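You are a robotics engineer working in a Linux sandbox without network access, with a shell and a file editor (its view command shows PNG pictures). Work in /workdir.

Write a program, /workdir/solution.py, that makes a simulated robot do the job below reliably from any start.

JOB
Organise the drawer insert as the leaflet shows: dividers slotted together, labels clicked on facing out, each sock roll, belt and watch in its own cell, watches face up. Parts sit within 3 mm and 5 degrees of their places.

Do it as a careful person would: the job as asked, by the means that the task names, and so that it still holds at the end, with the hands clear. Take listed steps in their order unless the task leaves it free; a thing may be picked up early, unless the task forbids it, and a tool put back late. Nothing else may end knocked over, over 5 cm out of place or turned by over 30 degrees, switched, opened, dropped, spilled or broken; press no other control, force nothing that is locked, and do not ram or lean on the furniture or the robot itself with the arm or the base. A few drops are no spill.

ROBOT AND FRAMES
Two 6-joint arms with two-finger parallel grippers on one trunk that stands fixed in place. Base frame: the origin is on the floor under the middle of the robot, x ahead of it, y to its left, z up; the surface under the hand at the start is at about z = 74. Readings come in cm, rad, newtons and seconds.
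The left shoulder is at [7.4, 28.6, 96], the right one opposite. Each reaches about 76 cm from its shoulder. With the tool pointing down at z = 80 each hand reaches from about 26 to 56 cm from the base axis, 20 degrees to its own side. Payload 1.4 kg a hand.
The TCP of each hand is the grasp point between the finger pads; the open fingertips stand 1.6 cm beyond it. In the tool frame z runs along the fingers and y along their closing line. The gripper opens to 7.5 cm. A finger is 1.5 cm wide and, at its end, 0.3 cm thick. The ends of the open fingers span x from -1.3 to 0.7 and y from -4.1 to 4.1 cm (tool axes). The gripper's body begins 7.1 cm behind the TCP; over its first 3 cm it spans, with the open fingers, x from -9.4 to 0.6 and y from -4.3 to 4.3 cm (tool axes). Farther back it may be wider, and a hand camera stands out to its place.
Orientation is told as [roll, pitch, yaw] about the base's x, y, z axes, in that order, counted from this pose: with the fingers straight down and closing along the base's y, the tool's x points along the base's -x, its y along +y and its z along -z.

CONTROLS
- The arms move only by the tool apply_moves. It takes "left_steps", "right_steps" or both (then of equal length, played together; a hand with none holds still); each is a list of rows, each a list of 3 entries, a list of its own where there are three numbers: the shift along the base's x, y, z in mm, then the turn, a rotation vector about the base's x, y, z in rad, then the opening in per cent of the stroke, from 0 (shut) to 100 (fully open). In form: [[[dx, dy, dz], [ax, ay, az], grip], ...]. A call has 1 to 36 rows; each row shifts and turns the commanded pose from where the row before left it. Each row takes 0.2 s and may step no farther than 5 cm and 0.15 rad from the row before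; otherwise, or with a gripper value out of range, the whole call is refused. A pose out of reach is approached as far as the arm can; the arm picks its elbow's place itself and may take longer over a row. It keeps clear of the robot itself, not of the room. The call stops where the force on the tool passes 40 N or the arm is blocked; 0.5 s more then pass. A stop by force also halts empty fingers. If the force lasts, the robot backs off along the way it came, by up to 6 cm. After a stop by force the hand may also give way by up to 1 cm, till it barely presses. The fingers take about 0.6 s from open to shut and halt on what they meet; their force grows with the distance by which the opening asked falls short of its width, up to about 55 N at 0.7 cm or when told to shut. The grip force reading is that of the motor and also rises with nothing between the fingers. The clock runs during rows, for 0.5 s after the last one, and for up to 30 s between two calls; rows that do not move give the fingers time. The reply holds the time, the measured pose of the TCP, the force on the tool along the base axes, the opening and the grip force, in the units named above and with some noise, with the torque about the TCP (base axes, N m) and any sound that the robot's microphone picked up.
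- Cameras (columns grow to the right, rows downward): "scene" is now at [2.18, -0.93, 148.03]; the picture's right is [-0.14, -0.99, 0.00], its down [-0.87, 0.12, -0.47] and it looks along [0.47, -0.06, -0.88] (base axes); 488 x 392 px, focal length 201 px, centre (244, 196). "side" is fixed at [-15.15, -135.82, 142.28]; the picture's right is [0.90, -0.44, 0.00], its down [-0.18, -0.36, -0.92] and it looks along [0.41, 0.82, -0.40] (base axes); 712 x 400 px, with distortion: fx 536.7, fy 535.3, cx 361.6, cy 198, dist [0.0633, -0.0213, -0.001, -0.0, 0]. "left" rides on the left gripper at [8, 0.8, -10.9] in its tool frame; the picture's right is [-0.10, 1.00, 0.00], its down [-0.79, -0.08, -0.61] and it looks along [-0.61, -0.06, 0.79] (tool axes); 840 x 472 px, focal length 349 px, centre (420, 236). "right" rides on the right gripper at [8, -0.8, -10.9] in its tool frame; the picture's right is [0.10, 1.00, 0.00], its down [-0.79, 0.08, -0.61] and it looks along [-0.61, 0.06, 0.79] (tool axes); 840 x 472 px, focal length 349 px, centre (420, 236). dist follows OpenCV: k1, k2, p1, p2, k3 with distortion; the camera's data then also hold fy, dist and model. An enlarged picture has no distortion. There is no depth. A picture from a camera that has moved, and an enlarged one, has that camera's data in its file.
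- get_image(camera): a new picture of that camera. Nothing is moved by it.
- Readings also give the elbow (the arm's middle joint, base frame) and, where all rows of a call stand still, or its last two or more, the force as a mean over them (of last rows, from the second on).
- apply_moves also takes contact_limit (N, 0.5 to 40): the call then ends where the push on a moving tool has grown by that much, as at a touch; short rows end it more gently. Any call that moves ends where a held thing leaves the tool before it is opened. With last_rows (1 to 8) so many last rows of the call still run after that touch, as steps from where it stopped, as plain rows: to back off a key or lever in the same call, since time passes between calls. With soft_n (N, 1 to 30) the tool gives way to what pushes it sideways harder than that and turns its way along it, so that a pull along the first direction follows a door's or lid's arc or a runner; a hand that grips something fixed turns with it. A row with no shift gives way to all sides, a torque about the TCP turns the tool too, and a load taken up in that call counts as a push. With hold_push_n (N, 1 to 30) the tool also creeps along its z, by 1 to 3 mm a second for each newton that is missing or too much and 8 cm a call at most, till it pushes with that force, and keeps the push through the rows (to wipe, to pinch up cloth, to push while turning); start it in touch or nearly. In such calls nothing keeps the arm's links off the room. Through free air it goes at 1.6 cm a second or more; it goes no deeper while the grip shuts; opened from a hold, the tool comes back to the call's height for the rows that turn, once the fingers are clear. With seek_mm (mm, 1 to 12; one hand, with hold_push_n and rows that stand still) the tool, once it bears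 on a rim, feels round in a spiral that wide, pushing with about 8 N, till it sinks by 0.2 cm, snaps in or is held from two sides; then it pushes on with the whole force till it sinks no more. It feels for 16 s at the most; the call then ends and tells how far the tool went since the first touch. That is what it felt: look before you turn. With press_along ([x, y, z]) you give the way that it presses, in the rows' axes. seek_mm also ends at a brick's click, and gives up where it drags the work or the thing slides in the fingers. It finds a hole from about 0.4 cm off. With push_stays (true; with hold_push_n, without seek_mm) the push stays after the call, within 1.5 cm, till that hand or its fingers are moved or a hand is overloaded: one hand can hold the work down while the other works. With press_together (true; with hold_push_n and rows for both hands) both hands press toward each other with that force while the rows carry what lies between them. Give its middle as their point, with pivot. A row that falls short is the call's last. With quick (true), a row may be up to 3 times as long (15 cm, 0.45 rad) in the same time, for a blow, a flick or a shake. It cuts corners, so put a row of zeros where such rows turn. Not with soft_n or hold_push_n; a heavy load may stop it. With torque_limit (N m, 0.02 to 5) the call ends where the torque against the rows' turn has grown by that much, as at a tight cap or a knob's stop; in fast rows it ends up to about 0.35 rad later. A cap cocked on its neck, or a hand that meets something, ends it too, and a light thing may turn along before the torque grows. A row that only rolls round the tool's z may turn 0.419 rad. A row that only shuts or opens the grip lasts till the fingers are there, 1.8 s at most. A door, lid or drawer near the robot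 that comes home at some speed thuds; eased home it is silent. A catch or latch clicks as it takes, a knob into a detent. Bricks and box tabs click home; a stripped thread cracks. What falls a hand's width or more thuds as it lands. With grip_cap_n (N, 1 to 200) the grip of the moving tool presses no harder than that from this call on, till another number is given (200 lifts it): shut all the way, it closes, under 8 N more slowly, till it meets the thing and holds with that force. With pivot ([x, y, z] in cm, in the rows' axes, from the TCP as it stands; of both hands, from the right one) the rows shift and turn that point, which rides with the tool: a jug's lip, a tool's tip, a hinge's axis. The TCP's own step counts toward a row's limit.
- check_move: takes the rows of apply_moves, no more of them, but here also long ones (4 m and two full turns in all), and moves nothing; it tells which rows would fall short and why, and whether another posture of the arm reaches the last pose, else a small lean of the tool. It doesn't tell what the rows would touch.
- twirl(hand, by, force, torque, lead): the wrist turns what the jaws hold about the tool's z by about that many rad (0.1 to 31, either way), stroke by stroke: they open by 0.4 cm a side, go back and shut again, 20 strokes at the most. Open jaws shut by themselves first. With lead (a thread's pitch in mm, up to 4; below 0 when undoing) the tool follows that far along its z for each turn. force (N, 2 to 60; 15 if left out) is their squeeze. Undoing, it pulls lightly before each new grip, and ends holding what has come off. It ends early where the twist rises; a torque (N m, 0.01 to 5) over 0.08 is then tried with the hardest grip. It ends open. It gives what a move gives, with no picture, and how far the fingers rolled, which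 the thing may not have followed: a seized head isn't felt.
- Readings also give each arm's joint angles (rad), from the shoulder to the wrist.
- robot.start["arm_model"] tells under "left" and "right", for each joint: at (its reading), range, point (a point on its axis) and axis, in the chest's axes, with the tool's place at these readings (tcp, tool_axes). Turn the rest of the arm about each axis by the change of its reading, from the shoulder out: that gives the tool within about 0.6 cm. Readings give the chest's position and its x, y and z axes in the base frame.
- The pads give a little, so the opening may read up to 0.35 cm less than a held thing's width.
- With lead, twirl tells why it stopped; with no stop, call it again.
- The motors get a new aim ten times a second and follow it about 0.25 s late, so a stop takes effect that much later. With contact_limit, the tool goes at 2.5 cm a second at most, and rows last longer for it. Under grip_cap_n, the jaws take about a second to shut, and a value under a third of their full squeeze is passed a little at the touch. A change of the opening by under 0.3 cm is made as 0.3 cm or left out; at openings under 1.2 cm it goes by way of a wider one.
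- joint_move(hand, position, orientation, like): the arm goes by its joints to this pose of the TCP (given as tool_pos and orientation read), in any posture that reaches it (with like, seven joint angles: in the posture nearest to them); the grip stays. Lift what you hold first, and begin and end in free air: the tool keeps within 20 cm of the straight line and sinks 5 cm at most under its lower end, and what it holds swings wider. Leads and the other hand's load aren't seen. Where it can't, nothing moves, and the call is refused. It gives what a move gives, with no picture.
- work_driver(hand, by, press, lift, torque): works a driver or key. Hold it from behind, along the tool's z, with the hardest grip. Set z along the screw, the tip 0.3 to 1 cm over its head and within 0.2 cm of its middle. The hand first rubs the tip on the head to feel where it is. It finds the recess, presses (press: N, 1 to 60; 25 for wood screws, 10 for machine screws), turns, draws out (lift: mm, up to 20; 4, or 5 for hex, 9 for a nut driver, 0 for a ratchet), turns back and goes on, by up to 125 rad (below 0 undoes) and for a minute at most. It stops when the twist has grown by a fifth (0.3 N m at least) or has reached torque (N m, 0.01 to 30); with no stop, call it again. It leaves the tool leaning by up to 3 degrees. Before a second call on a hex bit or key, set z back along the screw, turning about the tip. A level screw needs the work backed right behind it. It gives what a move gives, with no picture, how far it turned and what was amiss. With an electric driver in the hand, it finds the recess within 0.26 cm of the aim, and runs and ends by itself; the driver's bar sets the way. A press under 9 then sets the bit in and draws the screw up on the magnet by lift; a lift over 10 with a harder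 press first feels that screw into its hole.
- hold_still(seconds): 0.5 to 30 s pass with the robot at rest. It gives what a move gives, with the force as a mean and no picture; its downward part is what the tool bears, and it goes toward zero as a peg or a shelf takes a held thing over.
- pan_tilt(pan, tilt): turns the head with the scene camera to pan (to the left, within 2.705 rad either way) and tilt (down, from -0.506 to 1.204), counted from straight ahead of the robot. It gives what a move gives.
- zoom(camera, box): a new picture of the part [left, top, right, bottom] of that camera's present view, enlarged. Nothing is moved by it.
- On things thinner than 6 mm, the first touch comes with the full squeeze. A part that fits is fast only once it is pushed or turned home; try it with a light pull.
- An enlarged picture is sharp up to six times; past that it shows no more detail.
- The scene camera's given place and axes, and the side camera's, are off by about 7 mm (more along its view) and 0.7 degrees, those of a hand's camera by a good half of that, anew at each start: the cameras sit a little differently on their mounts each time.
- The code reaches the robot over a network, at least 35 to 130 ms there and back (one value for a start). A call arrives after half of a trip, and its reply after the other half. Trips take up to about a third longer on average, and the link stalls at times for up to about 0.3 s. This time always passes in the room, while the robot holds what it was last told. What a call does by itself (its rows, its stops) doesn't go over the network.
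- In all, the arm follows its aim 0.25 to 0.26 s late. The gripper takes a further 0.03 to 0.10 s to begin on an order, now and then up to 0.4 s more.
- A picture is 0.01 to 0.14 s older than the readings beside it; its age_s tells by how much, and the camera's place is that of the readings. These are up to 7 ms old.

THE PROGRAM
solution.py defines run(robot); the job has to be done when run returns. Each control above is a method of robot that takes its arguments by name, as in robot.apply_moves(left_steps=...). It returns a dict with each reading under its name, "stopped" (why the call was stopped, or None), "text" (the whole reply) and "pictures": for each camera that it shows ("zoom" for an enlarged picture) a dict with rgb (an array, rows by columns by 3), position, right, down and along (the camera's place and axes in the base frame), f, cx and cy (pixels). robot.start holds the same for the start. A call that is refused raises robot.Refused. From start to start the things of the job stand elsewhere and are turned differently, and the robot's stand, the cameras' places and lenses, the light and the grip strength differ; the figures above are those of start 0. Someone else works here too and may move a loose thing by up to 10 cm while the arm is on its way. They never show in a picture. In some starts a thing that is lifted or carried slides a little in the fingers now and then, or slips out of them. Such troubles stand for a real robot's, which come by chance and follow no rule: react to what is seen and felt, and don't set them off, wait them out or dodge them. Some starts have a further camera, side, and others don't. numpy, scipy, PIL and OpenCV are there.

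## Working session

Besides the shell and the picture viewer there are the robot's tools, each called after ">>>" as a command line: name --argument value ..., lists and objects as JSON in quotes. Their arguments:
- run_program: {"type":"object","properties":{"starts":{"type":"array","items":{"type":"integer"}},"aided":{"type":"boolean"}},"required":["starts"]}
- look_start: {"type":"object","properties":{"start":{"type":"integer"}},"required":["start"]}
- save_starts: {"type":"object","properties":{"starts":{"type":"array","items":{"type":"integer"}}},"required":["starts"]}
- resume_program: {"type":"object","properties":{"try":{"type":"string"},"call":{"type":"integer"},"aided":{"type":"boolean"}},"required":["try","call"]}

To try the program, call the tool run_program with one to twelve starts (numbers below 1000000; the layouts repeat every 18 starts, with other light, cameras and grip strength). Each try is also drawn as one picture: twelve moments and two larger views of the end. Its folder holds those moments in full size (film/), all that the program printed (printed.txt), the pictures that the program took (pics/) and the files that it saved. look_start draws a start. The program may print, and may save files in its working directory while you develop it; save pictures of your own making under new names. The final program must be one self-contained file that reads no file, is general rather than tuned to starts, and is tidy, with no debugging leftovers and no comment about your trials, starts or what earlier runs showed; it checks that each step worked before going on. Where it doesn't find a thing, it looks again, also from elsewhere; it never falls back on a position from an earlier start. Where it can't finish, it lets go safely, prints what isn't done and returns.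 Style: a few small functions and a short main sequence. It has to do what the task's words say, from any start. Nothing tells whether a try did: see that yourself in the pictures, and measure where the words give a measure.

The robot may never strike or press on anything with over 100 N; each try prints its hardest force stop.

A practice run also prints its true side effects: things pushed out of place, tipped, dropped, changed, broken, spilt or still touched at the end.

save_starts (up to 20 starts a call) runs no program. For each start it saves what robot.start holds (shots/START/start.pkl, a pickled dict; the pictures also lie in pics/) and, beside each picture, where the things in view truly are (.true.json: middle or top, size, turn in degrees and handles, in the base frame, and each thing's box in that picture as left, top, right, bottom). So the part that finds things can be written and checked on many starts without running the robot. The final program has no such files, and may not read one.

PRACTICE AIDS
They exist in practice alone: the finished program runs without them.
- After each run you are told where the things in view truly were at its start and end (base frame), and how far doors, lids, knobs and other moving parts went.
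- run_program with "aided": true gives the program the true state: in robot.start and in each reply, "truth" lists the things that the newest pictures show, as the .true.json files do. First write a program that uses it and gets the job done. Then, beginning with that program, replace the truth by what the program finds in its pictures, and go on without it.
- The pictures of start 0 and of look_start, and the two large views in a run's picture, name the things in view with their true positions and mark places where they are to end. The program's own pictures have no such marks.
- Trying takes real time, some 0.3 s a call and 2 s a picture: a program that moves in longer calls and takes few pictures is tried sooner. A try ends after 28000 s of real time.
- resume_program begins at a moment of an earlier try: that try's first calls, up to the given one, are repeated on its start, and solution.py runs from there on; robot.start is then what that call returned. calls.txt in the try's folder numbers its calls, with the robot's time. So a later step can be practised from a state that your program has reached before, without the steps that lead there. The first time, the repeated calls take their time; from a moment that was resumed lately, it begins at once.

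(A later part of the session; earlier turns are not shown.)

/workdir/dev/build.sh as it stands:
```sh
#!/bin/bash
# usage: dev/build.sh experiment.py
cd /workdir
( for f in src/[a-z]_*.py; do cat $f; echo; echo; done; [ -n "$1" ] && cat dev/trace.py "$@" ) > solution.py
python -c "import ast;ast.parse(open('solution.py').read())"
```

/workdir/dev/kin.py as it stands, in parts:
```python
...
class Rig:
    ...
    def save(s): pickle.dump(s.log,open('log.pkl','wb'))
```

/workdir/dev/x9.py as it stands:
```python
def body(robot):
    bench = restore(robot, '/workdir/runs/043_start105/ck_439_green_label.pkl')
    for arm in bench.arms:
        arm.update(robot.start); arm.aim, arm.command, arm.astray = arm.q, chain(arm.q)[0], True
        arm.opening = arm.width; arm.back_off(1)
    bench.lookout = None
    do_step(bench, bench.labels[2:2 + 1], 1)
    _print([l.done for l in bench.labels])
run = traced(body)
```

```bash
cd /workdir && python dev/ends.py 054; cat runs/054_start197/printed.txt; ls runs/054_start197; ls runs/054_start197/pics | wc -l; cat src/j_items.py
```

```text
(1440, 1500) 488 392
black sock: no way was found to bring it from where it lies to its place
black sock: no way was found to bring it from where it lies to its place
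black sock: no way was found to bring it from where it lies to its place
Not done: black sock
calls.txt
film
film.png
pics
printed.txt
solution.py
694
# ---------------------------------------------------------------- socks, belts and watches

ITEM_AREA = [(-8, -26), (-8, -44), (5, -44), (15, -44), (15, -24), (5, -26)]


class Item(Part):
    squeeze, hover, headroom, watched = 20, 6.7, 9.0, False
    placings = 3                        # how often it may yet be set into its cell, if it lies there
    ROUND, ACROSS, ENDS = np.arange(0, 360, 15), (90, 270), (0, 180)
    # for each kind: the yaws of a hold, its width, and its heights with their costs
    HOLDS = {'sock': [(ACROSS, 4.9, {2.7: 0, 3.3: 0.4}), (ENDS, 5.6, {2.9: 0.1, 3.6: 0.4, 4.1: 0.8})],
             'belt': [(ROUND, 5.7, {2.1: 0, 2.6: 0.4})],
             'watch': [(ACROSS, 4.45, {2.2: 0, 2.8: 0.4}), (ENDS, 5.25, {2.3: 0.2, 2.9: 0.6}),
                       (ROUND, 3.6, {4.6: LAST_RESORT})]}
    SIDES = [ry(a * DEG) for a in (0, 180, 90, -90)] + [rx(a * DEG) for a in (90, -90)]

    def __init__(self, name, shape, place):
        super().__init__(name, shape, place)
        self.kind, self.centre = name.split()[1], Thing(shape).middle()
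        self.vain = []                  # where it has been looked for in vain
        self.alike = self.SIDES[:{'sock': 4, 'belt': 2, 'watch': 1}[self.kind]]

    def tilt(self):
        return np.arccos(self.T[2, 2].clip(-1, 1)) / DEG

    def slack(self, T):
        return 0.6 if T[2, 2] > 0.99 and abs(T[2, 3] - FLOOR_Z) < 0.3 else 1.2

    def vantage(self, arm, hand):
        pose = raised(hand, 3.5) @ shift(z=-4)
        return pose if arm.room(pose) > 0.06 else raised(hand, 6)

    def turns(self):
        """The yaws in which it looks the same."""
        return np.array(self.ROUND if self.kind == 'belt' else self.ENDS) * DEG

    def grasps(self):
        """From above when it stands; from all round when it has tipped over."""
        if self.tilt() < 22:
            return [grasp_at((0, 0, height), hand_pose(0, yaw * DEG, lean * DEG)[:3, :3], 0.7, width, cost)
                    for yaws, width, heights in self.HOLDS[self.kind]
                    for height, cost in heights.items() for yaw in yaws
                    for lean in (-25, -12, 0, 10, 20, 28, 35, 41, 46)]
        square = [(rz(a * DEG) @ ry(b * DEG), 0) for a in (0, 90, 180, 270) for b in range(0, 360, 10)]
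        skew = [(self.T[:3, :3].T @ hand_pose(0, yaw * DEG, lean * DEG)[:3, :3], 1.2)
                for yaw in self.ROUND for lean in (0, 20, 30, 40)]
        widths = [np.ptp(self.shape.corners @ R[:, 1]) + 0.15 for R, _ in square + skew]
        return [grasp_at(self.centre, R, depth, width, cost * width / 5 + 0.3 * (0.5 - depth))
                for (R, cost), width in zip(square + skew, widths) if width < 6.4 for depth in (0.5, -0.3, -0.9)]

    def spots(self, bench, place, turns, drops):
        """The ways to set it upright at a place, unless another item lies there."""
        others = [item for item in bench.items if item.known and item is not self]
        if any(norm(item.middle() - place[:3, 3]) < 5.5 for item in others):
            return []
        return [Spot(shift(z=drop) @ place @ frame(rz(yaw)), place @ frame(rz(yaw)), set_down, drop)
                for yaw in turns for drop in drops]

    def free_places(self, bench):
        """Some places on the mat with room around them."""
        spots = np.insert(mesh(np.arange(-10, 13, 2), np.arange(-38, -21, 2)), 2, 2, axis=1)
        room = np.min([t.distance(spots, 5) for t in bench.things(self, bench.rack)], 0)
        spots = spots[room >= min(4.2, room.max()), :2]
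        return [shift(*min(spots, key=lambda p: norm(p - best))) for best in ((-10, -24), (-4, -24), (2, -32))]

    def refuges(self, bench, tilts=()):
        """The ways to lay it on the mat as it is, or with these tilts; the more upright the better."""
        spots = []
        for place, R, yaw in itertools.product(self.free_places(bench)[1:] + [shift(2, 28)],
                                               [self.T[:3, :3], *tilts], np.arange(8) * 45 * DEG):
            T = place @ frame(rz(yaw) @ R) @ shift(*-self.centre)
            T = shift(z=0.25 - apply(T, self.shape.corners)[:, 2].min()) @ T
            if R[2, 2] > self.T[2, 2] or norm(apply(T, self.centre) - self.middle()) > 5:
                spots.append(Spot(T, T, set_down, 4 * (1 - R[2, 2]) + (place[1, 3] > 0)))
        return spots

    def goals(self, bench):
        """Its cell; but when it has tipped over, it is first set upright on the mat."""
        if self.tilt() < 22:
            drops = () if self.in_cell() and self.placings <= 0 else (0.15, 0.6, 1.1)
            return self.spots(bench, self.place, self.turns(), drops)
        tilts = [turn(a * DEG) for turn in (rx, ry) for a in (28, -28, 90, -90, 118, -118)]
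        return self.refuges(bench, [R for R in tilts if R[2, 2] > self.T[2, 2] + 0.3] + [np.eye(3)])

    def stops(self, bench):
        """It can wait in an empty cell near the middle, or on a free part of the mat."""
        cells = [bench.insert.T @ shift(x, y, FLOOR_Z) for x in (-8, 0) for y in (-3.75, 3.75)]
        places = [T for T in cells + self.free_places(bench) if norm(gap(T, self.place)) > 1 and self.tilt() < 22]
        return [spot for T in places for spot in self.spots(bench, T, np.arange(4) * 90 * DEG, (0.15,))]

    def refit(self, bench, views, reaches):
        """Its best fit to views, from where it is thought to be."""
        best = max((polish(views, self.shape, self.T, bench.scenery(self), reach) for reach in reaches),
                   key=lambda f: f.merit)
        log('   item', self.name, np.array(best[:2]), 'at', best.T[:3, 3], gap(self.T, best.T)[:3], (gap(self.T, best.T)[3:] / DEG).round())
        spin = gap(self.T, best.T)[3:] @ best.T[:3, 2] * (self.kind == 'belt')
        return best._replace(T=best.T @ frame(rz(-spin)))

    def still_there(self, bench, views):
        best = self.refit(bench, views, (0, 0.3))
        return best.share > 0.3 and norm(gap(self.T, best.T)[:3]) < 0.5

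    def adopt(self, T):
        """Takes on the most upright pose that looks like this one; a nearly flat one is made flat."""
        middle, R = apply(T, self.centre), max((T[:3, :3] @ R for R in self.alike), key=lambda R: R[2, 2])
        level = min((TABLE_Z, 0, FLOOR_Z), key=lambda z: abs(middle[2] - self.centre[2] - z))
        if self.kind == 'belt':
            R = R @ rz(np.arctan2(-R[2, 0], R[2, 1]))
        self.T = frame(R, middle) @ shift(*-self.centre)
        if self.tilt() < 7 and abs(self.T[2, 3] - level) < 0.3:
            self.T = frame(rz(np.arctan2(R[1, 0], R[0, 0])), (*middle[:2], level))

    def examine(self, bench):
        """Looks at it from several sides for how it lies; tells whether it is there."""
        sides = [self.SIDES[k] for k in ((0, 1, 2, 4) if self.kind == 'watch' else (0, 4))]
        for _ in range(3):
            point = self.middle()
            views = bench.inspect(point, 3, 10)
            if not views:
                break
            best = self.refit(bench, views, (0, 0.4))
            best = best._replace(merit=best.merit + 0.05)
            if best.share < 0.62:
                best = max(best, fit_item(views, self.shape, sides, point, bench.scenery()), key=lambda f: f.merit)
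            for v in views: keep(None, 'examine ' + self.name, v, [Thing(self.shape, best.T, self.name), self] + [t for t in bench.parts if t.known])
            log('  examined', bench.robot.n, self.name, np.array(best[:2]), apply(best.T, self.centre), 'up %.2f' % best.T[2, 2])
            if best.merit > 0.25:
                self.adopt(best.T)
            if self.kind == 'belt' and self.in_cell():
                self.T = centre_coil(views[0], self.T)
            if norm((self.middle() - point)[:2]) < 2.5:
                return best.merit > 0.42 and best.share > 0.3
        return False

    def leads(self, bench):
        """Poses where it may be: where it was, then where something like it shows on the table."""
        if self.T is not None:
            yield self.T
        self.T = None
        views = survey(bench, ITEM_AREA + [(6, -9), (-7, -9), (-7, 8), (6, 8), (2, 26)])
        taken = np.array([item.middle()[:2] for item in bench.items if item.T is not None] + self.vain)
        xy = mesh(np.arange(-17, 30, 1.25), np.arange(-59, 38, 1.25))
        xy, cells = xy[(xy[:, 0] < 23) | (xy[:, 1] < -6)], np.array([item.place[:2, 3] for item in bench.items])
        xy, cells = [places[norm(places[:, None] - taken).min(1) > 2.3] for places in (xy, cells)]
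        spots = likely_spots(views, [self.name], xy, 4) + list(cells)
        for T in item_leads(views, self.name, spots, bench.scenery())[:2]:
            yield T
            self.vain.append(T[:2, 3])

    def locate(self, bench):
        if bench.unseen:
            find_all_items(bench)
        last = self.T
        for self.T in self.leads(bench):
            if self.known or self.examine(bench):
                break
        else:
            self.T = last
            raise Trouble('it was not found')
        off, turned = self.misfit()
        self.done = off < 0.28 - 0.03 * self.drags and turned < 4.5
        log('  judged', self.name, round(off, 2), round(turned, 1), self.done)

    def confirm(self, bench, arm):
        view = bench.balance(bench.look(arm), self)
        best = self.refit(bench, [view], (0, 0.7, 0.7)); keep(None, 'confirm', view, [Thing(self.shape, best.T, self.name)])
        if best.share < 0.3 or norm(gap(self.T, best.T)[:3]) > 0.8 or norm(gap(self.T, best.T)[3:]) > 15 * DEG:
            raise Trouble('it is not where it was')
        self.T = best.T

    def find_hold(self, views, others, hand):
        """It may have slid some way; that it has turned too is only believed where nothing else fits."""
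        axes, pads, fits = hand[:3, :3], apply(hand, (0, 0, 0.8)), []

        def attempt(sink, turn, reach):
            trial = Thing(self.shape, nudge(self.T, np.r_[0, 0, -sink, turn * DEG * axes[:, 1]], pads))
            free, centre = 6 if turn else 0.5, trial.middle()
            if reach:
                match(views, [trial], others, spread([reach, 0.02, reach], [0.1, free, 0.1], axes), centre)
            share = fit(views, [trial], others, spread([0.2, 0.04, 0.2], [0.1, free / 2, 0.1], axes), centre)[0]
            doubt = norm(trial.middle() - self.middle()) * (0.05 if share > 0.42 else 0.2) + 0.15 * bool(turn)
            return Fit(share - doubt, share, trial.T)

        for guesses in ([(0, 0, 0)], [(0, 0, 0.3), (0, 0, 0.6), (1, 0, 0.3)],
                        [(0, turn, 0.5) for turn in (15, -15, 35, -35, 55, -55)]):
            fits += [attempt(*guess) for guess in guesses]
            best = max(fits, key=lambda f: f.merit)
            if best.share > (0.6 if len(fits) == 1 else 0.5):
                break
        log('  measure', self.name, *[(round(float(f.share), 2), gap(self.T, f.T)[:3], (gap(self.T, f.T)[3:] / DEG).round(1)) for f in ([best] if best is fits[0] else [fits[0], best])])
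        self.T = best.T
        for v in views: keep(None, 'measure', v, [self])

    def misfit(self):
        """How far (cm, degrees) it is from its place."""
        x = min((gap(self.T, self.place @ frame(rz(yaw))) for yaw in self.turns()), key=lambda x: abs(x[5]))
        return norm(x[:3]), self.tilt() if self.kind == 'belt' else norm(x[3:]) / DEG

    def in_cell(self):
        return self.misfit()[0] < 1.9 and self.tilt() < 10

    def nearly_placed(self):
        return self.in_cell() and self.misfit()[1] < 4.5

    def review(self, bench, arm):
        self.known = False
        if self.in_cell():
            self.placings, self.drags = self.placings - 1, max(self.drags, 2)


def survey(bench, points=()):
    """Views from the head, which show whether the items are still in their places, and of these points."""
    views = [bench.balance(view, *bench.items) for view in bench.from_above((2, -35, 2), (0, 0, 2))]
    bench.follow_insert()
    for item in bench.items:
        item.known = item.done or item.known and item.still_there(bench, views)
    views = [bench.balance(view) for view in views]
    views += [view for point in points for view in bench.inspect((*point, 3), 1, 14)]
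    for v in views: keep(None, 'items', v, [t for t in bench.parts if t.known])
    return views


def find_all_items(bench):
    """Tells the waiting items apart; one that lies askew is left to be examined in its turn."""
    views, xy = survey(bench, ITEM_AREA), mesh(np.arange(-17, 23, 1.25), np.arange(-55, -10, 1.25))
    poses = find_items(views, list(ITEMS), xy[(xy[:, 1] < -18) | (xy[:, 0] > 15)])
    for item in bench.items:
        item.T, item.known = poses[item.name], poses[item.name] is not None
    bench.unseen = []
    for item, best in [(item, item.refit(bench, views, (0, 0.3))) for item in bench.items if item.known]:
        flat = len(set(ground(apply(item.T, 0.7 * item.shape.corners)))) == 1
        item.T, item.known = best.T, flat and best.share > 0.35


def make_items():
    return [Item(name, shape, shift(*cell, FLOOR_Z)) for name, (shape, cell) in ITEMS.items()]
```

View /workdir/dev/t.png

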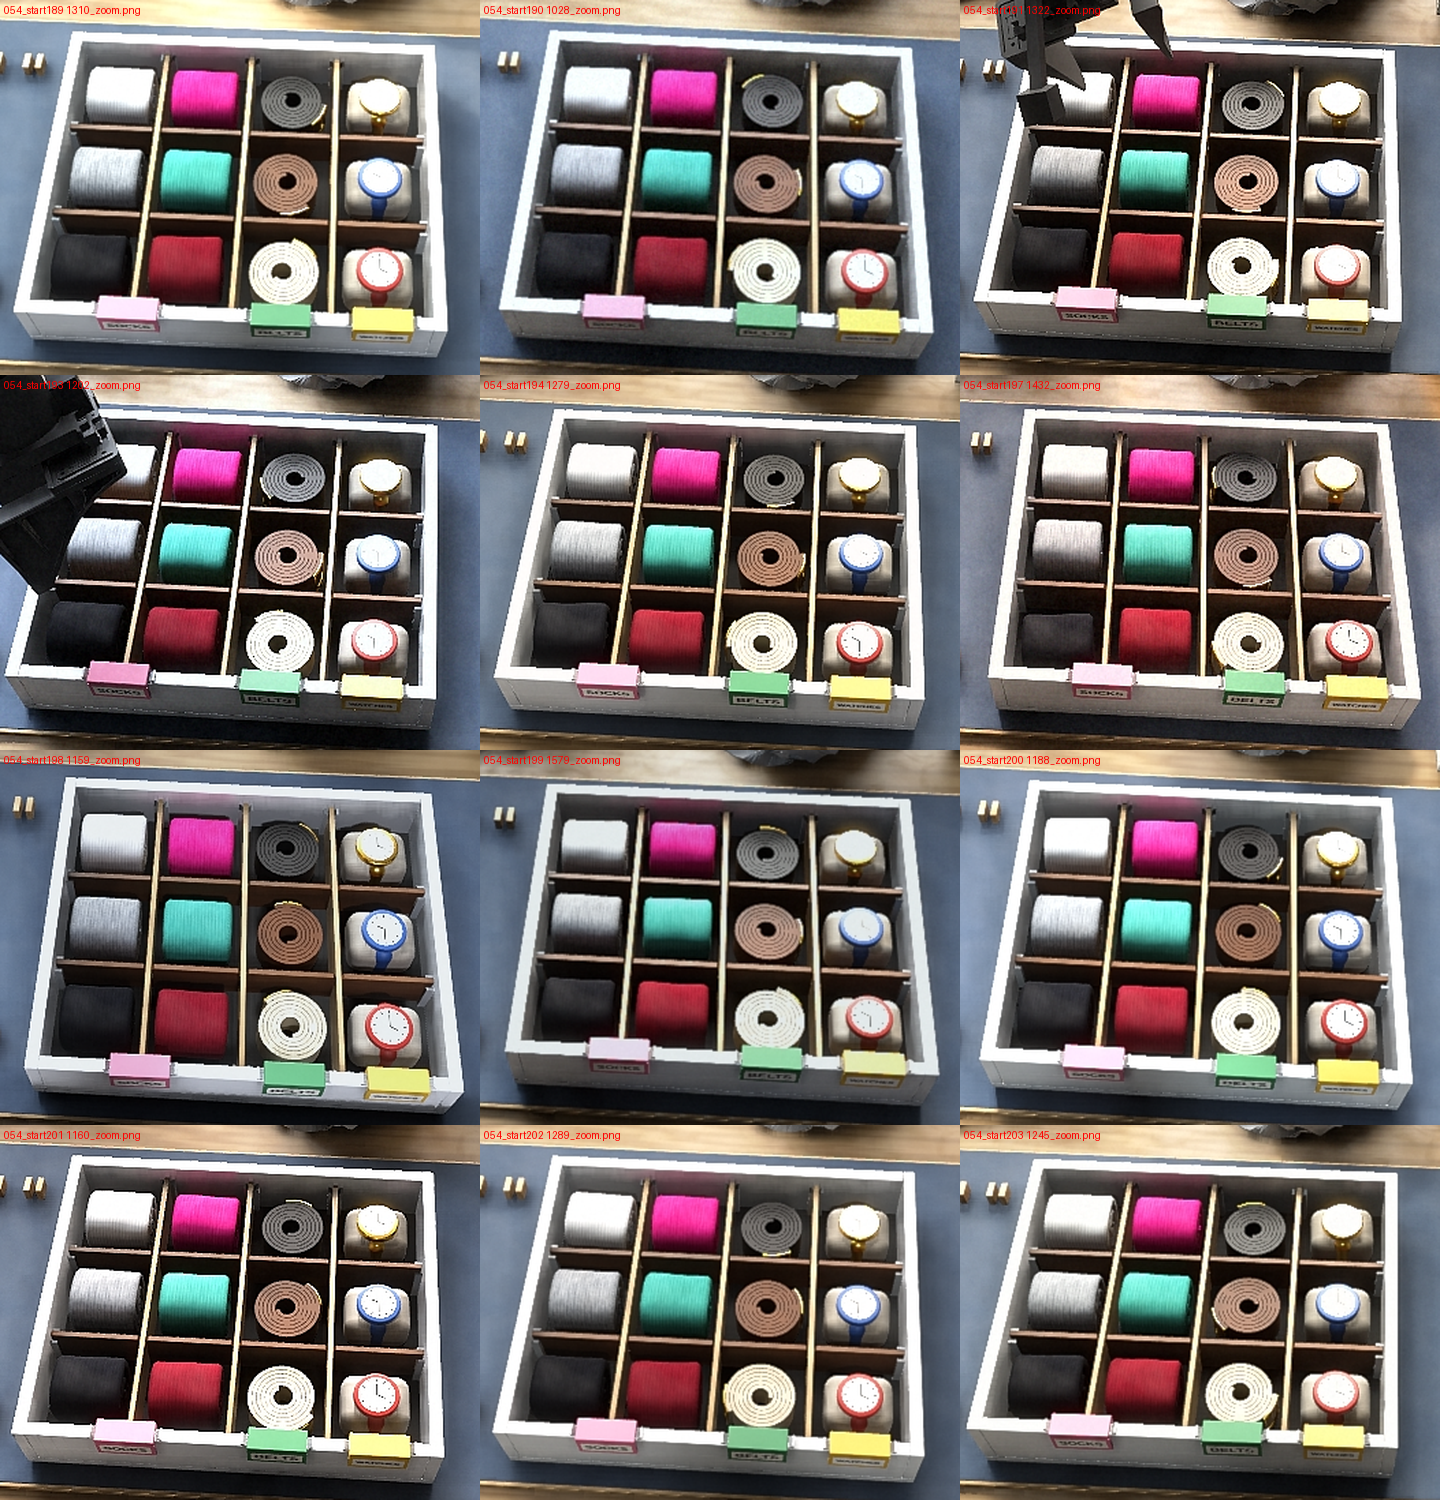

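```bash
cd /workdir && cat src/g_carry.py; cat src/z_main.py
```

```text
# ---------------------------------------------------------------- picking up and putting down

Grasp = namedtuple('Grasp', 'T width cost')     # the hand's pose on a part, and the width it holds
Spot = namedtuple('Spot', 'put rest way cost', defaults=[0.0])   # where a part is let go and rests, and how
Shove = namedtuple('Shove', 'worth arm way hand step')   # a way to move a part without a proper grasp
LAST_RESORT = 2.0                               # the cost of a grasp that is only taken at need
SHOVE_LEANS = (0, 12, 22, *range(30, 66, 5))


class Part(Thing):
    """A thing that has to be brought to its place; its kind tells how it is found, held and checked."""
    squeeze, loose = 200, (0.12, 3.0)   # the force of the grip on it; how far it shifts and turns in that
    hover, headroom = 4.5, 6.0          # how far over a spot it is brought, and the arm has to reach
    watched = True                      # whether the right hand's camera is to watch it being fitted
    drags = 4                           # how often it may yet be drawn over the ground

    def __init__(self, name, shape, place, T=None):
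        super().__init__(shape, T, name)
        self.place, self.origin, self.known, self.done = place, T, T is not None, False
        self.breadth, self.failed = 1.6 * norm(np.ptp(shape.corners, axis=0)), []

    def slack(self, T):
        """How much wider than it the fingers open to take it from a pose."""
        return 1.0

    def stops(self, bench):
        return []

    def refuges(self, bench):
        """Where else it can be laid down when it cannot go back to where it came from."""
        return []

    def vantage(self, arm, hand):
        """Where the hand takes a last look before it goes to this pose."""
        return raised(hand, 6)

    def colour_test(self, views, others):
        """A function that tells how much its colour in these views speaks for a trial of it."""
        return lambda trial: 0.0

    def find_hold(self, views, others, hand):
        """Fits it to views of the hand that holds it."""
        (slide, turn), axes = self.loose, hand[:3, :3]
        near = spread([slide, 0.04, slide], [0.2 * turn, turn, 0.2 * turn], axes)
        far = spread([0.5, 0.02, 0.5], [0.1, min(125 / self.breadth, 12), 0.1], axes)
        measure(self, views, others, near, far, hand[:3, 3])

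    def nearly_placed(self):
        """Whether all that it lacks is a shift over the ground."""
        return False

    def shoves(self, bench):
        """The ways to move it when it needs no grasp, or lies where none will do."""
        return plan_drags(bench, self)

    def clearing(self, bench):
        """The straight shift over the ground that best frees it from the things around it."""
        if bench.on_insert(self.T):
            return min((item.place[:2, 3] - self.middle()[:2] for item in bench.items), key=norm)
        corners = apply(self.T, self.shape.corners)
        sides = ConvexHull(corners[:, :2]).equations
        edges = np.vstack([apply(t.T, t.shape.points) for t in bench.things(self) + bench.bounds()])
        near = (edges[:, 2] > corners[:, 2].min() - 0.3) & (norm((edges - self.middle())[:, :2]) < 12)
        edges = np.unique(np.round(edges[near, :2] * 5), axis=0) / 5
        steps = np.arange(0.1, 6, 0.2)[:, None, None] * rounded(1, 1, 2, 48)
        room = np.array([((edges - ring[:, None]) @ sides[:, :2].T + sides[:, 2]).max(2).min(1) for ring in steps])
        free = np.minimum.accumulate(room) > min(room[0].min(), 0.3) - 0.1
        merit = np.minimum(room, 2.5) - 0.1 * steps[..., 0] - 0.05 * norm(steps) + 9 * free
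        return steps.reshape(-1, 2)[merit.argmax()]


def grasp_at(centre, R, depth, width, cost=0.0):
    """A grasp whose fingertips go this deep past a centre."""
    return Grasp(frame(R, centre) @ shift(0.13, 0, depth - 1.52), width, cost)


def reach_ease(arm, hand, headroom):
    """How easily an arm reaches a pose and the way up from it, up to 1; below 0: not safely."""
    if hand[2, 2] > -0.35 or arm.room(hand) < 0:
        return -9.0
    return min(1.0, (min(arm.room(hand), arm.room(raised(hand, headroom))) - 0.08) / 0.25)


def space_ease(hand, opening, obstacles):
    """How much room a hand has at a pose, up to 1; below 0: too little."""
    *fingers, body = hand_parts(hand, opening)
    return min(1.0, (clearance(fingers, obstacles, 0.3) - 0.09) / 0.06,
               (clearance(hand_parts(raised(hand, 0.4), opening)[:2], obstacles, 0.6) - 0.12) / 0.4,
               clearance([body, Thing(WRIST_PARTS, hand)], obstacles, 1.6) - 0.6)


def shuts_freely(hand, width, obstacles):
    return clearance(hand_parts(hand, width)[:2], obstacles, 0.1) > 0


def strain(hand):
    """A cost for leaning; a high one where that lays the hand's camera flat or one finger over the other."""
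    return 0.5 * np.arccos(-hand[2, 2].clip(-1, 1)) ** 2 + 2 * (hand[2, 0] < -0.75) + 3 * hand[2, 1] ** 2


def plan_move(bench, part):
    """The arm, grasp and spot that begin the shortest series of regrasps to the part's place."""
    obstacles, memory = bench.things(part) + bench.bounds(), {}
    choices = list(itertools.product(bench.arms, part.grasps()))
    favoured = [(arm, grasp) for arm, grasp in choices if grasp.cost < LAST_RESORT and not any(
        a is arm and abs(g.T - grasp.T).max() < 0.3 for a, g in part.failed)]

    def recall(function, hand, key, *args):
        entry = function, (hand.round(2) + 0.0).tobytes(), key
        if entry not in memory:
            memory[entry] = function(*args)
        return memory[entry]

    def moves(T, level, least):
        """The worth of each way from a pose to the spots of a level, given with their onward worth."""
        for arm, grasp in favoured if least >= 0 else choices:
            for spot, onward in level:
                ends = (T @ grasp.T, grasp.width + part.slack(T)), (spot.put @ grasp.T, grasp.width + 0.4)
                ease = recall(reach_ease, ends[0][0], (arm, 0), arm, ends[0][0], 6)
                if ease <= least:
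                    break
                ease = min(ease, recall(reach_ease, ends[1][0], (arm, 1), arm, ends[1][0], part.headroom))
                for hand, opening in ends:
                    if ease > least:
                        ease = min(ease, recall(space_ease, hand, opening, hand, opening, obstacles))
                if ease > least and recall(shuts_freely, ends[0][0], 0, ends[0][0], grasp.width, obstacles):
                    yield onward + ease - grasp.cost - sum(strain(hand) for hand, _ in ends), arm, grasp, spot

    for least in (0.0, -0.3):
        level, rest = [(goal, -goal.cost) for goal in part.goals(bench)], part.stops(bench)
        while level:
            best = max(moves(part.T, level, least), key=lambda move: move[0], default=None)
            if best:
                return best[1:]
            worth = [[move[0] for move in moves(stop.rest, level, least + 0.1)] for stop in rest]
            level = [(stop, max(w)) for stop, w in zip(rest, worth) if w]
            rest = [stop for stop, w in zip(rest, worth) if not w]
    return None, None, None


def plan_drags(bench, part):
    """The ways to set the shut fingers on the top of a part and to draw it clear."""
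    corners, obstacles = apply(part.T, part.shape.corners), bench.things(part) + bench.bounds()
    whole, tips, plans = part.clearing(bench), box((-0.72, 0.46), (-0.29, 0.29), (1.52,)), []
    top = corners[corners[:, 2] > corners[:, 2].max() - 0.2].mean(0)
    top[:2] -= 0.17 * np.ptp(corners[:, 2]) * whole / norm(whole)     # behind the middle, lest it tip
    for arm, lean, spin in itertools.product(bench.arms, SHOVE_LEANS, range(-105, 106, 15)):
        away = top - arm.calibration.foot[:3, 3]
        hand = hand_pose(top + (0, 0, 1), np.arctan2(away[1], away[0]), lean * DEG) @ frame(rz(spin * DEG))
        heights = tips @ hand[2, :3]
        hand = hand @ shift(*-tips[heights < heights.min() + 0.05].mean(0))
        if arm.room(hand) > 0 and norm(whole) > 0.15:
            for _ in range(3):
                hand = shift(z=-clearance(hand_parts(hand, 0), [part])) @ hand
            ease = {k: min(reach_ease(arm, T, 5), space_ease(T, 0, obstacles))
                    for k in (0, 0.4, 1) for T in [shift(*k * whole) @ hand]}
            plans += [Shove(min(ease[0], ease[k]) + 3 * k - strain(hand), arm, drag, hand, k * whole)
                      for k in (0.4, 1) if min(ease[0], ease[k]) > -0.3]
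    return plans


def drag(bench, arm, hand, step):
    """Bears lightly on a part with the shut fingers and draws it over the ground."""
    bench.make_way(arm)
    arm.span = 0.0
    arm.grip(0, 1)
    bench.travel(arm, raised(hand, 5))
    bench.look(arm)
    arm.settle(shift(z=0.7) @ hand, 0.15)
    arm.slide(hand, 0.7, False)
    arm.bear(hand, (0, 0, -3), hand[:3, 3])
    goal = shift(*step * (1 + 0.2 / norm(step))) @ arm.T
    for _ in range(12):
        left = gap(arm.T, goal)
        if left[:2] @ step < 0.1 * norm(step) or left[2] > 0.6:
            break
        arm.urge(shift(*left[:2] / max(1, norm(left[:2]))) @ arm.T)
    arm.relax()
    arm.back_off(5)


def pick_up(bench, arm, part, grasp):
    """Takes a part and lifts it, once it has been seen in its place from right above."""
    bench.make_way(arm, part.watched)
    arm.grip(grasp.width + part.slack(part.T), 1)
    bench.travel(arm, part.vantage(arm, part.T @ grasp.T))
    part.confirm(bench, arm)
    hand = part.T @ grasp.T
    arm.settle(raised(hand, 2.5), 0.2)
    arm.descend(raised(hand, 1.1), 0.2)
    arm.descend(hand, 0.12)
    if norm(gap(hand, arm.T)[:3]) > 0.5:
        raise Trouble('the fingers do not get down beside it')
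    arm.grip(0, 1, grip_cap_n=part.squeeze)
    log('  picked', bench.robot.n, 'width', arm.width, 'of', grasp.width, 'force', arm.reply[arm.side + '_grasp_force'], gap(hand, arm.T)[:3])
    if not 0.5 * grasp.width < arm.width < grasp.width + 0.9:
        raise Trouble('the fingers did not catch it')
    x = gap(inv(grasp.T), inv(arm.T) @ part.T)
    part.T, arm.span = arm.T @ nudge(inv(grasp.T), x * [1, 0, 1, 0, 1, 0]), grasp.width
    arm.take(part)
    arm.back_off()


def measure(part, views, others, near, far, centre):
    """Fits a part to views within the near doubt; or within the far one, where that is clearly better."""
    results, bonus = [], part.colour_test(views, others)
    for afar, scale, handicap in ((0, 1, 0), (0, 0.5, 0.03), (1, 1, 0.1), (1, 1, 0.1)):
        trial = Thing(part.shape, part.T)
        if afar:
            match(views, [trial], others, far, centre)
        share = fit(views, [trial], others, scale * near, centre)[0]
        results.append((share + bonus(trial) - handicap, trial.T))
        if results[0][0] > 0.8:
            break
    log('  measure', part.name, *[(round(float(s), 2), gap(part.T, T)[:3], (gap(part.T, T)[3:] / DEG).round(1)) for s, T in results[:1] + sorted(results[1:], key=lambda r: -r[0])[:1]])
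    share, part.T = max(results, key=lambda r: r[0])
    for v in views: keep(None, 'measure', v, [part])
    return share


def check_hold(bench, arm):
    """Measures where a held part sits between the fingers, in which it may have slid."""
    part = arm.held
    views = [bench.look(arm)] + bench.watch(part.middle(), part.breadth)
    part.find_hold(views, bench.scenery(), arm.T)
    arm.take(part)


def set_down(bench, arm, place):
    """Lowers a part stage by stage, watching that it does not catch on anything, and lets go."""
    hand = place @ inv(arm.hold)
    arm.settle(shift(z=arm.held.hover - 1.5) @ hand, 0.25)
    for height, within in ((2.5, 0.25), (0.5, 0.1), (0, 0.13)):
        arm.descend(shift(z=height) @ hand, within)
    log('  set down', gap(place, arm.held.T)[:3], gap(place, arm.held.T)[3:] / DEG)
    room = clearance(hand_parts(arm.T, arm.span)[:2], bench.things(), 0.8)
    log('  room', round(room, 2))
    arm.let_go(max(2 * room - 0.2, 0.45))


def cramped(bench, arm, spot):
    """Whether the hand, as it now holds its part, would run into something at a spot."""
    return clearance(arm.parts(spot.put @ inv(arm.hold))[:4], bench.things() + bench.bounds(), 0.1) < -0.1


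def deliver(bench, arm, spot, tries=4):
    """Brings the held part to a spot and leaves it there."""
    part = arm.held
    try:
        bench.travel(arm, shift(z=part.hover) @ spot.put @ inv(arm.hold))
        X = bench.follow_insert() if bench.on_insert(spot.put) else np.eye(4)
        if not np.allclose(X, np.eye(4)):
            spot = spot._replace(put=X @ spot.put, rest=X @ spot.rest)
            bench.travel(arm, shift(z=part.hover) @ spot.put @ inv(arm.hold))
        check_hold(bench, arm)
        if cramped(bench, arm, spot) and part.refuges(bench):
            tries = 1
            raise Trouble('it has shifted too far in the fingers')
        spot.way(bench, arm, spot.put)
        part.T = spot.rest
    except Trouble as trouble:
        if not arm.held or tries == 1:
            raise
        print(f'{part.name}: {trouble}; trying again')
        arm.back_off(max(1.0, spot.put[2, 3] + part.hover - part.T[2, 3]))
        deliver(bench, arm, spot, tries - 1)


def lay_down(bench, arm):
    """Takes a held part back to where it came from, or else to the nearest refuge within reach."""
    spots = sorted(arm.held.refuges(bench), key=lambda spot: norm(gap(arm.held.T, spot.put)[3:]))
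    hands = [(spot, spot.put @ inv(arm.hold)) for spot in spots]
    spots = [spot for spot, hand in hands if reach_ease(arm, hand, arm.held.headroom) > 0
             and space_ease(hand, arm.width, bench.things() + bench.bounds()) > 0]
    spots = [Spot(arm.held.origin, arm.held.origin, set_down)] + spots[:2]
    for spot in sorted(spots, key=lambda spot: cramped(bench, arm, spot)):
        with contextlib.suppress(Trouble):
            if arm.held:
                arm.back_off(np.clip(RIM_Z + 3 - apply(arm.held.T, arm.held.shape.corners)[:, 2].min(), 2, 7))
                deliver(bench, arm, spot, 1)


def recover(bench, arm):
    """Frees a hand after a mishap."""
    if arm.held:
        lay_down(bench, arm)
    with contextlib.suppress(Trouble):
        arm.let_go()
    with contextlib.suppress(Trouble):
        if arm.astray:
            arm.back_off(2)


def after_mishap(bench, part, arm, grasp):
    """Frees the hands, and takes it that a part which was being handled has fallen straight down."""
    part.known = False
    part.failed += [(arm, grasp)] if grasp else []
    for hand in bench.arms:
        if hand is arm or hand.astray:
            recover(bench, hand)
    if arm:
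        part.T = shift(z=min(0, max(part.origin[2, 3], 2.4) - part.middle()[2])) @ part.T


def bring(bench, part, mishaps=4):
    """Brings a part to its place, by way of stops where one grasp will not do."""
    for _ in range(mishaps + 12):
        arm = grasp = None
        try:
            if not part.known:
                bench.follow_insert()
                part.locate(bench)
                part.known = True
            if part.done or not mishaps:
                break
            part.origin, bench.focus = part.T, part.middle()
            if not (part.nearly_placed() and part.drags):
                arm, grasp, spot = plan_move(bench, part)
            if not arm and part.drags and (part.nearly_placed() or part.goals(bench)):
                shoves = part.shoves(bench)
                part.known, part.drags = False, part.drags - 1 if shoves else 0
                if shoves:
                    _, arm, way, hand, step = max(shoves, key=lambda shove: shove.worth)
                    log('DRAG', part.name, bench.robot.n, step, arm.side, describe(hand), way is drag)
                    way(bench, arm, hand, step)
                    part.T = shift(*step) @ part.origin
                continue
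            if not arm:
                log('NO PLAN', part.name, part.T)
                print(f'{part.name}: no way was found to bring it from where it lies to its place')
                break
            log('MOVE', part.name, bench.robot.n, arm.side, grasp.width, 'from', part.T[:3, 3], describe(part.T @ grasp.T), 'to', spot.put[:3, 3], describe(spot.put @ grasp.T), spot.way.__name__, 't', arm.reply['time'])
            pick_up(bench, arm, part, grasp)
            deliver(bench, arm, spot)
            part.review(bench, arm)
        except (Trouble, ValueError) as trouble:
            print(f'{part.name}: {trouble}')
            log('TROUBLE', bench.robot.n, part.name, trouble)
            after_mishap(bench, part, arm, grasp)
            mishaps -= 1
            if mishaps < 0:
                break
# ---------------------------------------------------------------- the job

def clear_hands(bench):
    """Empties both hands and takes them aside, in a second go if the first is cut short."""
    for arm in bench.arms * 2:
        with contextlib.suppress(Trouble, bench.robot.Refused):
            if arm.held or arm.astray:
                recover(bench, arm)
            bench.park(arm)


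def prepare(bench, tries=3):
    """Finds the kit and calibrates both arms."""
    try:
        clear_hands(bench)
        bench.find_kit()
        bench.calibrate(bench.right)
        bench.park(bench.right)
        bench.calibrate(bench.left)
    except Trouble as trouble:
        if tries == 1:
            raise
        print(f'{trouble}; trying again')
        prepare(bench, tries - 1)


def do_step(bench, parts, attempts=2):
    """One step of the leaflet; a part that gives trouble is tried again after the others."""
    for attempt in range(attempts):
        for part in parts:
            if not part.done:
                part.known = part.known and not attempt
                bring(bench, part)
                checkpoint(bench, part.name.replace(' ', '_'))
    return all(part.done for part in parts)


def check_items(bench):
    """Looks over the filled insert from the head, and sees to items that have been disturbed."""
    views = [bench.balance(view, *bench.items) for view in bench.from_above(bench.insert.middle())]
    bench.follow_insert()
    for item in bench.items:
        if item.known and not item.still_there(bench, views):
            item.known = item.done = False
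    do_step(bench, bench.items, 1)


def organise(bench):
    prepare(bench)
    if not (do_step(bench, bench.dividers[:2]) and do_step(bench, bench.dividers[2:])):
        raise Trouble('without all dividers there are no cells to fill')
    bench.insert.shape = SHADED_INSERT
    for parts in bench.labels, bench.items[:6], bench.items[6:]:
        do_step(bench, parts)
    check_items(bench)


def run(robot):
    bench = Bench(robot, make_dividers(), make_labels(), make_items())
    try:
        organise(bench)
    except Exception as trouble:        # whatever has gone wrong, the hands are to end empty and clear
        print(f'Stopping: {trouble}')
    clear_hands(bench)
    missing = [part.name for part in bench.parts if not part.done]
    print('Not done: ' + ', '.join(missing) if missing else 'The drawer insert is organised.')
```

```bash
cd /workdir && head -c 600 runs/054_start197/calls.txt; echo; grep -n "grip_cap" runs/054_start197/calls.txt | cut -c1-160 | head -50; cat dev/c1.py; cat dev/mk8.sh; cat dev/x6.py | head -80
```

```text
1 7.8 s apply_moves
2 10.2 s apply_moves
3 14.5 s apply_moves
4 15.7 s pan_tilt
5 15.8 s get_image
6 16.3 s zoom
7 16.4 s zoom
8 16.5 s zoom
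9 24.6 s apply_moves
10 26.0 s apply_moves
11 26.1 s get_image
12 29.5 s apply_moves
13 29.6 s get_image
14 36.1 s apply_moves
15 36.2 s get_image
16 44.2 s apply_moves
17 45.4 s apply_moves
18 45.5 s get_image
19 54.2 s apply_moves
20 55.4 s apply_moves
21 55.5 s get_image
22 60.0 s apply_moves
23 60.1 s get_image
24 67.5 s apply_moves
25 67.6 s get_image
26 75.2 s apply_moves
27 75.3 s get_image
28 80.7 s apply_moves
29 80.8 s get_image
30 89.2 s apply_
import pickle,sys,numpy as np
np.set_printoptions(precision=2,suppress=True,linewidth=170)
C=pickle.load(open(f'/workdir/runs/{sys.argv[1]}/calls.pkl','rb')); a,b=int(sys.argv[2]),int(sys.argv[3])
for n,name,kw,r in C:
    if a<=n<=b:
        s='right' if 'right_steps' in kw or kw.get('hand')=='right' else 'left' if 'left_steps' in kw or kw.get('hand')=='left' else None
        if not s: print(n,name,kw.get('camera','')); continue
        rows=kw.get(s+'_steps',[[[0,0,0],[0,0,0],0]])
        print(n,'%.1f'%r['time'],s[0],len(rows),'d',np.sum([x[0] for x in rows],0).round(1),(np.sum([x[1] for x in rows],0)*57.3).round(1),'g%.1f'%(rows[-1][2]*.075),'->',np.array(r[s+'_tool_pos']),'F',np.array(r[s+'_wrist_force']).round(),'w',r[s+'_width'],r[s+'_grasp_force'],r.get('stopped') or '',r.get('heard') or '')
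#!/bin/bash
# usage: dev/mk8.sh checkpoint labelindex
cd /workdir
cat > dev/x9.py <<X
def body(robot):
    bench = restore(robot, '/workdir/$1')
    for arm in bench.arms:
        arm.update(robot.start); arm.aim, arm.command, arm.astray = arm.q, chain(arm.q)[0], True
        arm.opening = arm.width; arm.back_off(1)
    bench.lookout = None
    do_step(bench, bench.labels[$2:$2 + 1], 1)
    _print([l.done for l in bench.labels])
run = traced(body)
X
dev/build.sh dev/x9.py
run = traced(run)
```

```bash
cd /workdir && ls runs/054_start197/pics | grep png | awk '{printf "%s ", $1}' | sed 's/.png//g' | fold -w 200 | tail -14; cat dev/build.sh; cat dev/trace.py 2>/dev/null | head -90
```

```text
ight 1134_right 1138_right 1149_zoom 1154_right 1157_right 115_left 1160_right 1163_right 116_zoom 1172_zoom 1173_right 1174_zoom 117_zoom 1185_zoom 1188_right 1190_right 1193_right 1196_right 1211_zo
om 1215_right 1217_right 1219_right 121_left 1222_right 122_zoom 1232_zoom 1233_right 1234_zoom 123_zoom 1242_zoom 1245_right 1247_right 1249_right 1252_right 1262_zoom 1265_right 1267_right 1270_righ
t 1275_right 1286_zoom 1287_right 1288_zoom 1305_zoom 1308_right 1310_right 1313_right 1317_right 1327_zoom 1330_right 1333_right 1335_right 1336_zoom 1338_right 133_zoom 1340_right 1343_right 1346_ri
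ght 134_left 1359_zoom 135_zoom 1360_right 1361_zoom 136_zoom 1377_zoom 1380_right 1382_right 1384_right 1387_right 1402_zoom 1403_right 1404_zoom 1418_zoom 1421_right 1423_right 1426_right 1430_zoom 
1431_zoom 1432_zoom 1434_left 1437_left 1440_left 156_left 157_zoom 158_zoom 161_left 162_zoom 163_zoom 177_zoom 178_left 179_zoom 180_zoom 194_left 195_zoom 196_zoom 207_left 208_zoom 209_zoom 212_le
ft 213_zoom 214_zoom 222_zoom 223_left 224_zoom 225_zoom 244_left 245_zoom 246_zoom 250_left 251_zoom 252_zoom 261_zoom 262_left 264_zoom 265_zoom 283_left 284_zoom 285_zoom 286_zoom 290_zoom 291_zoom
 296_left 299_left 302_left 305_right 308_left 322_left 323_zoom 324_zoom 342_zoom 345_left 347_left 350_left 353_left 363_left 364_zoom 365_zoom 372_zoom 375_left 378_left 381_left 384_left 391_left 
392_zoom 393_zoom 404_zoom 407_left 409_left 411_left 415_left 422_zoom 423_left 424_zoom 425_zoom 433_zoom 436_left 439_left 441_left 444_left 453_zoom 454_left 455_zoom 456_zoom 469_zoom 473_zoom 47
4_zoom 477_left 481_left 483_left 486_right 490_left 499_zoom 500_left 501_zoom 502_zoom 510_zoom 513_left 515_left 518_left 523_left 534_zoom 535_left 536_zoom 537_zoom 553_zoom 558_zoom 559_zoom 562
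_left 565_left 568_left 572_right 575_left 583_zoom 584_left 585_zoom 586_zoom 593_zoom 596_left 599_left 603_left 605_left 608_left 610_left 612_left 616_left 621_left 624_left 632_zoom 633_left 634_
zoom 635_zoom 654_zoom 659_zoom 660_zoom 661_zoom 664_right 666_right 668_right 670_right 672_right 674_right 679_right 689_zoom 690_right 691_zoom 705_zoom 712_left 715_left 718_left 722_right 730_zo
om 731_right 732_zoom 749_zoom 753_left 756_left 759_left 764_right 781_zoom 782_right 783_zoom 798_zoom 802_left 806_left 809_left 812_left 822_zoom 825_left 827_left 829_left 832_left 847_zoom 850_l
eft 852_left 854_left 857_left 865_zoom 868_left 870_left 872_left 876_left 886_zoom 889_left 891_left 893_left 898_right 910_zoom 911_right 912_zoom 930_zoom 935_left 937_left 940_left 941_zoom 946_r
ight 949_right 952_right 956_right 968_zoom 969_right 970_zoom 977_zoom 982_left 985_left 988_left 991_left #!/bin/bash
# usage: dev/build.sh experiment.py
cd /workdir
( for f in src/[a-z]_*.py; do cat $f; echo; echo; done; [ -n "$1" ] && cat dev/trace.py "$@" ) > solution.py
python -c "import ast;ast.parse(open('solution.py').read())"


# ---- dev only
import pickle, time, traceback, io
np.set_printoptions(precision=2, suppress=True, linewidth=170)
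LOGF = open('log.txt', 'w')
_print = print
def log(*a): _print(*a, file=LOGF, flush=True)
def print(*a):
    log('PRINT', SPY[0].n, *a)
    if a[0].startswith(('Not done', 'The drawer', 'Stopping')): _print(*a)
LIMIT = 4200
class TimeUp(BaseException): pass
def describe(T):
    R = T[:3, :3]; return '[yaw %.0f lean %.0f]' % (np.arctan2(-R[0, 1], R[1, 1]) / DEG, np.sign(-R[2, 0]) * np.arccos(min(1, -R[2, 2])) / DEG)
SPY = []
class Spy:
    def __init__(s, robot): s._r, s.start, s.Refused, s.n, s.calls = robot, robot.start, robot.Refused, 0, []; SPY.append(s)
    def __getattr__(s, name):
        f = getattr(s._r, name)
        def g(**kw):
            r = f(**kw); s.n += 1
            extra = [str(v)[:200] for k, v in r.items() if ('reach' in k or k in ('stopped', 'heard')) and v]
            if extra: log('#', s.n, name, extra)
            s.calls.append((s.n, name, kw, {k: v for k, v in r.items() if k != 'pictures'}))
            if r.get('time', 0) > LIMIT: raise TimeUp
            return r
        return g
VIEWS = []
def keep(b, tag, view, things=None):
    if not hasattr(view, 'jpg'): view.jpg = cv2.imencode('.jpg', view.image.clip(0, 255).astype(np.uint8), [1, 85])[1]
    VIEWS.append((SPY[0].n, tag, view.T.copy(), view.f, view.centre, view.jpg, [(t.name, t.T.copy()) for t in (things or [])],
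                  [(t.T.copy(), [c for c, _ in t.shape.solids]) for t in view.cover]))
_look = Bench.look
def look(s, arm, *a, **k):
    T = arm.T; t = time.process_time(); v = _look(s, arm, *a, **k)
    log('look', s.robot.n, arm.side, 'share %.2f' % v.share, 'at', arm.T[:3, 3], 'moved', gap(T, arm.T)[:3], gap(T, arm.T)[3:] / DEG, 't %.1f' % (time.process_time() - t))
    keep(s, 'look', v, s.things(*s.kit, UNSEEN)); return v
Bench.look = look
class _P(pickle.Pickler):
    def persistent_id(s, o):
        if isinstance(o, Spy): return ('R',)
        if isinstance(o, type) and globals().get(o.__name__) is o: return ('G', o.__name__)
        if isinstance(o, (Shape, Thing)):
            for k, v in globals().items():
                if v is o and k.isupper(): return ('G', k)
                if isinstance(v, dict) and k.isupper():
                    for kk, vv in v.items():
                        if vv[0] is o: return ('D', k, kk)
        if isinstance(o, np.ndarray) and o.size > 100000: return ('N',)
def checkpoint(b, name):
    for a in b.arms: a.reply = {k: v for k, v in a.reply.items() if k != 'pictures'}
    f = io.BytesIO(); _P(f).dump(b)
    open('ck_%d_%s.pkl' % (b.robot.n, name), 'wb').write(f.getvalue()); log('checkpoint', name, b.robot.n); dump(b.robot)
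def restore(robot, path):
    class U(pickle.Unpickler):
        def persistent_load(s, p): return robot if p[0] == 'R' else None if p[0] == 'N' else globals()[p[1]] if p[0] == 'G' else globals()[p[1]][p[2]][0]
    robot.n = int(path.split('/')[-1].split('_')[1])
    return U(open(path, 'rb')).load()
def dump(spy): pickle.dump(spy.calls, open('calls.pkl', 'wb')); pickle.dump(VIEWS, open('views.pkl', 'wb'))
def traced(body):
    def run(robot):
        spy = Spy(robot)
        try: body(spy)
        except TimeUp: _print('dev time limit'); log('TIME UP')
        except Exception: _print(traceback.format_exc()[-1000:]); log(traceback.format_exc())
        dump(spy)
    return run
```

```bash
cd /workdir && cat > dev/mont.py <<'E'
import sys,glob
from PIL import Image, ImageDraw
run=sys.argv[1]; cols=int(sys.argv[2]); W=int(sys.argv[3]); H=W*9//16
fs=[glob.glob(f'/workdir/runs/{run}/pics/{int(n):03d}_*.png')[0] for n in sys.argv[4:]]
im=Image.new('RGB',(cols*W,H*((len(fs)+cols-1)//cols)))
for i,f in enumerate(fs):
    a=Image.open(f).convert('RGB'); a.thumbnail((W,H)); ImageDraw.Draw(a).text((3,3),f.split('/')[-1],fill='red'); im.paste(a,(i%cols*W,i//cols*H))
im.save('/workdir/dev/t.png')
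E
python dev/mont.py 054_start197 3 520 764 782 783 802 806 809 812 825 832 850 857 868 876 889 891
```

```text
(no output)
```

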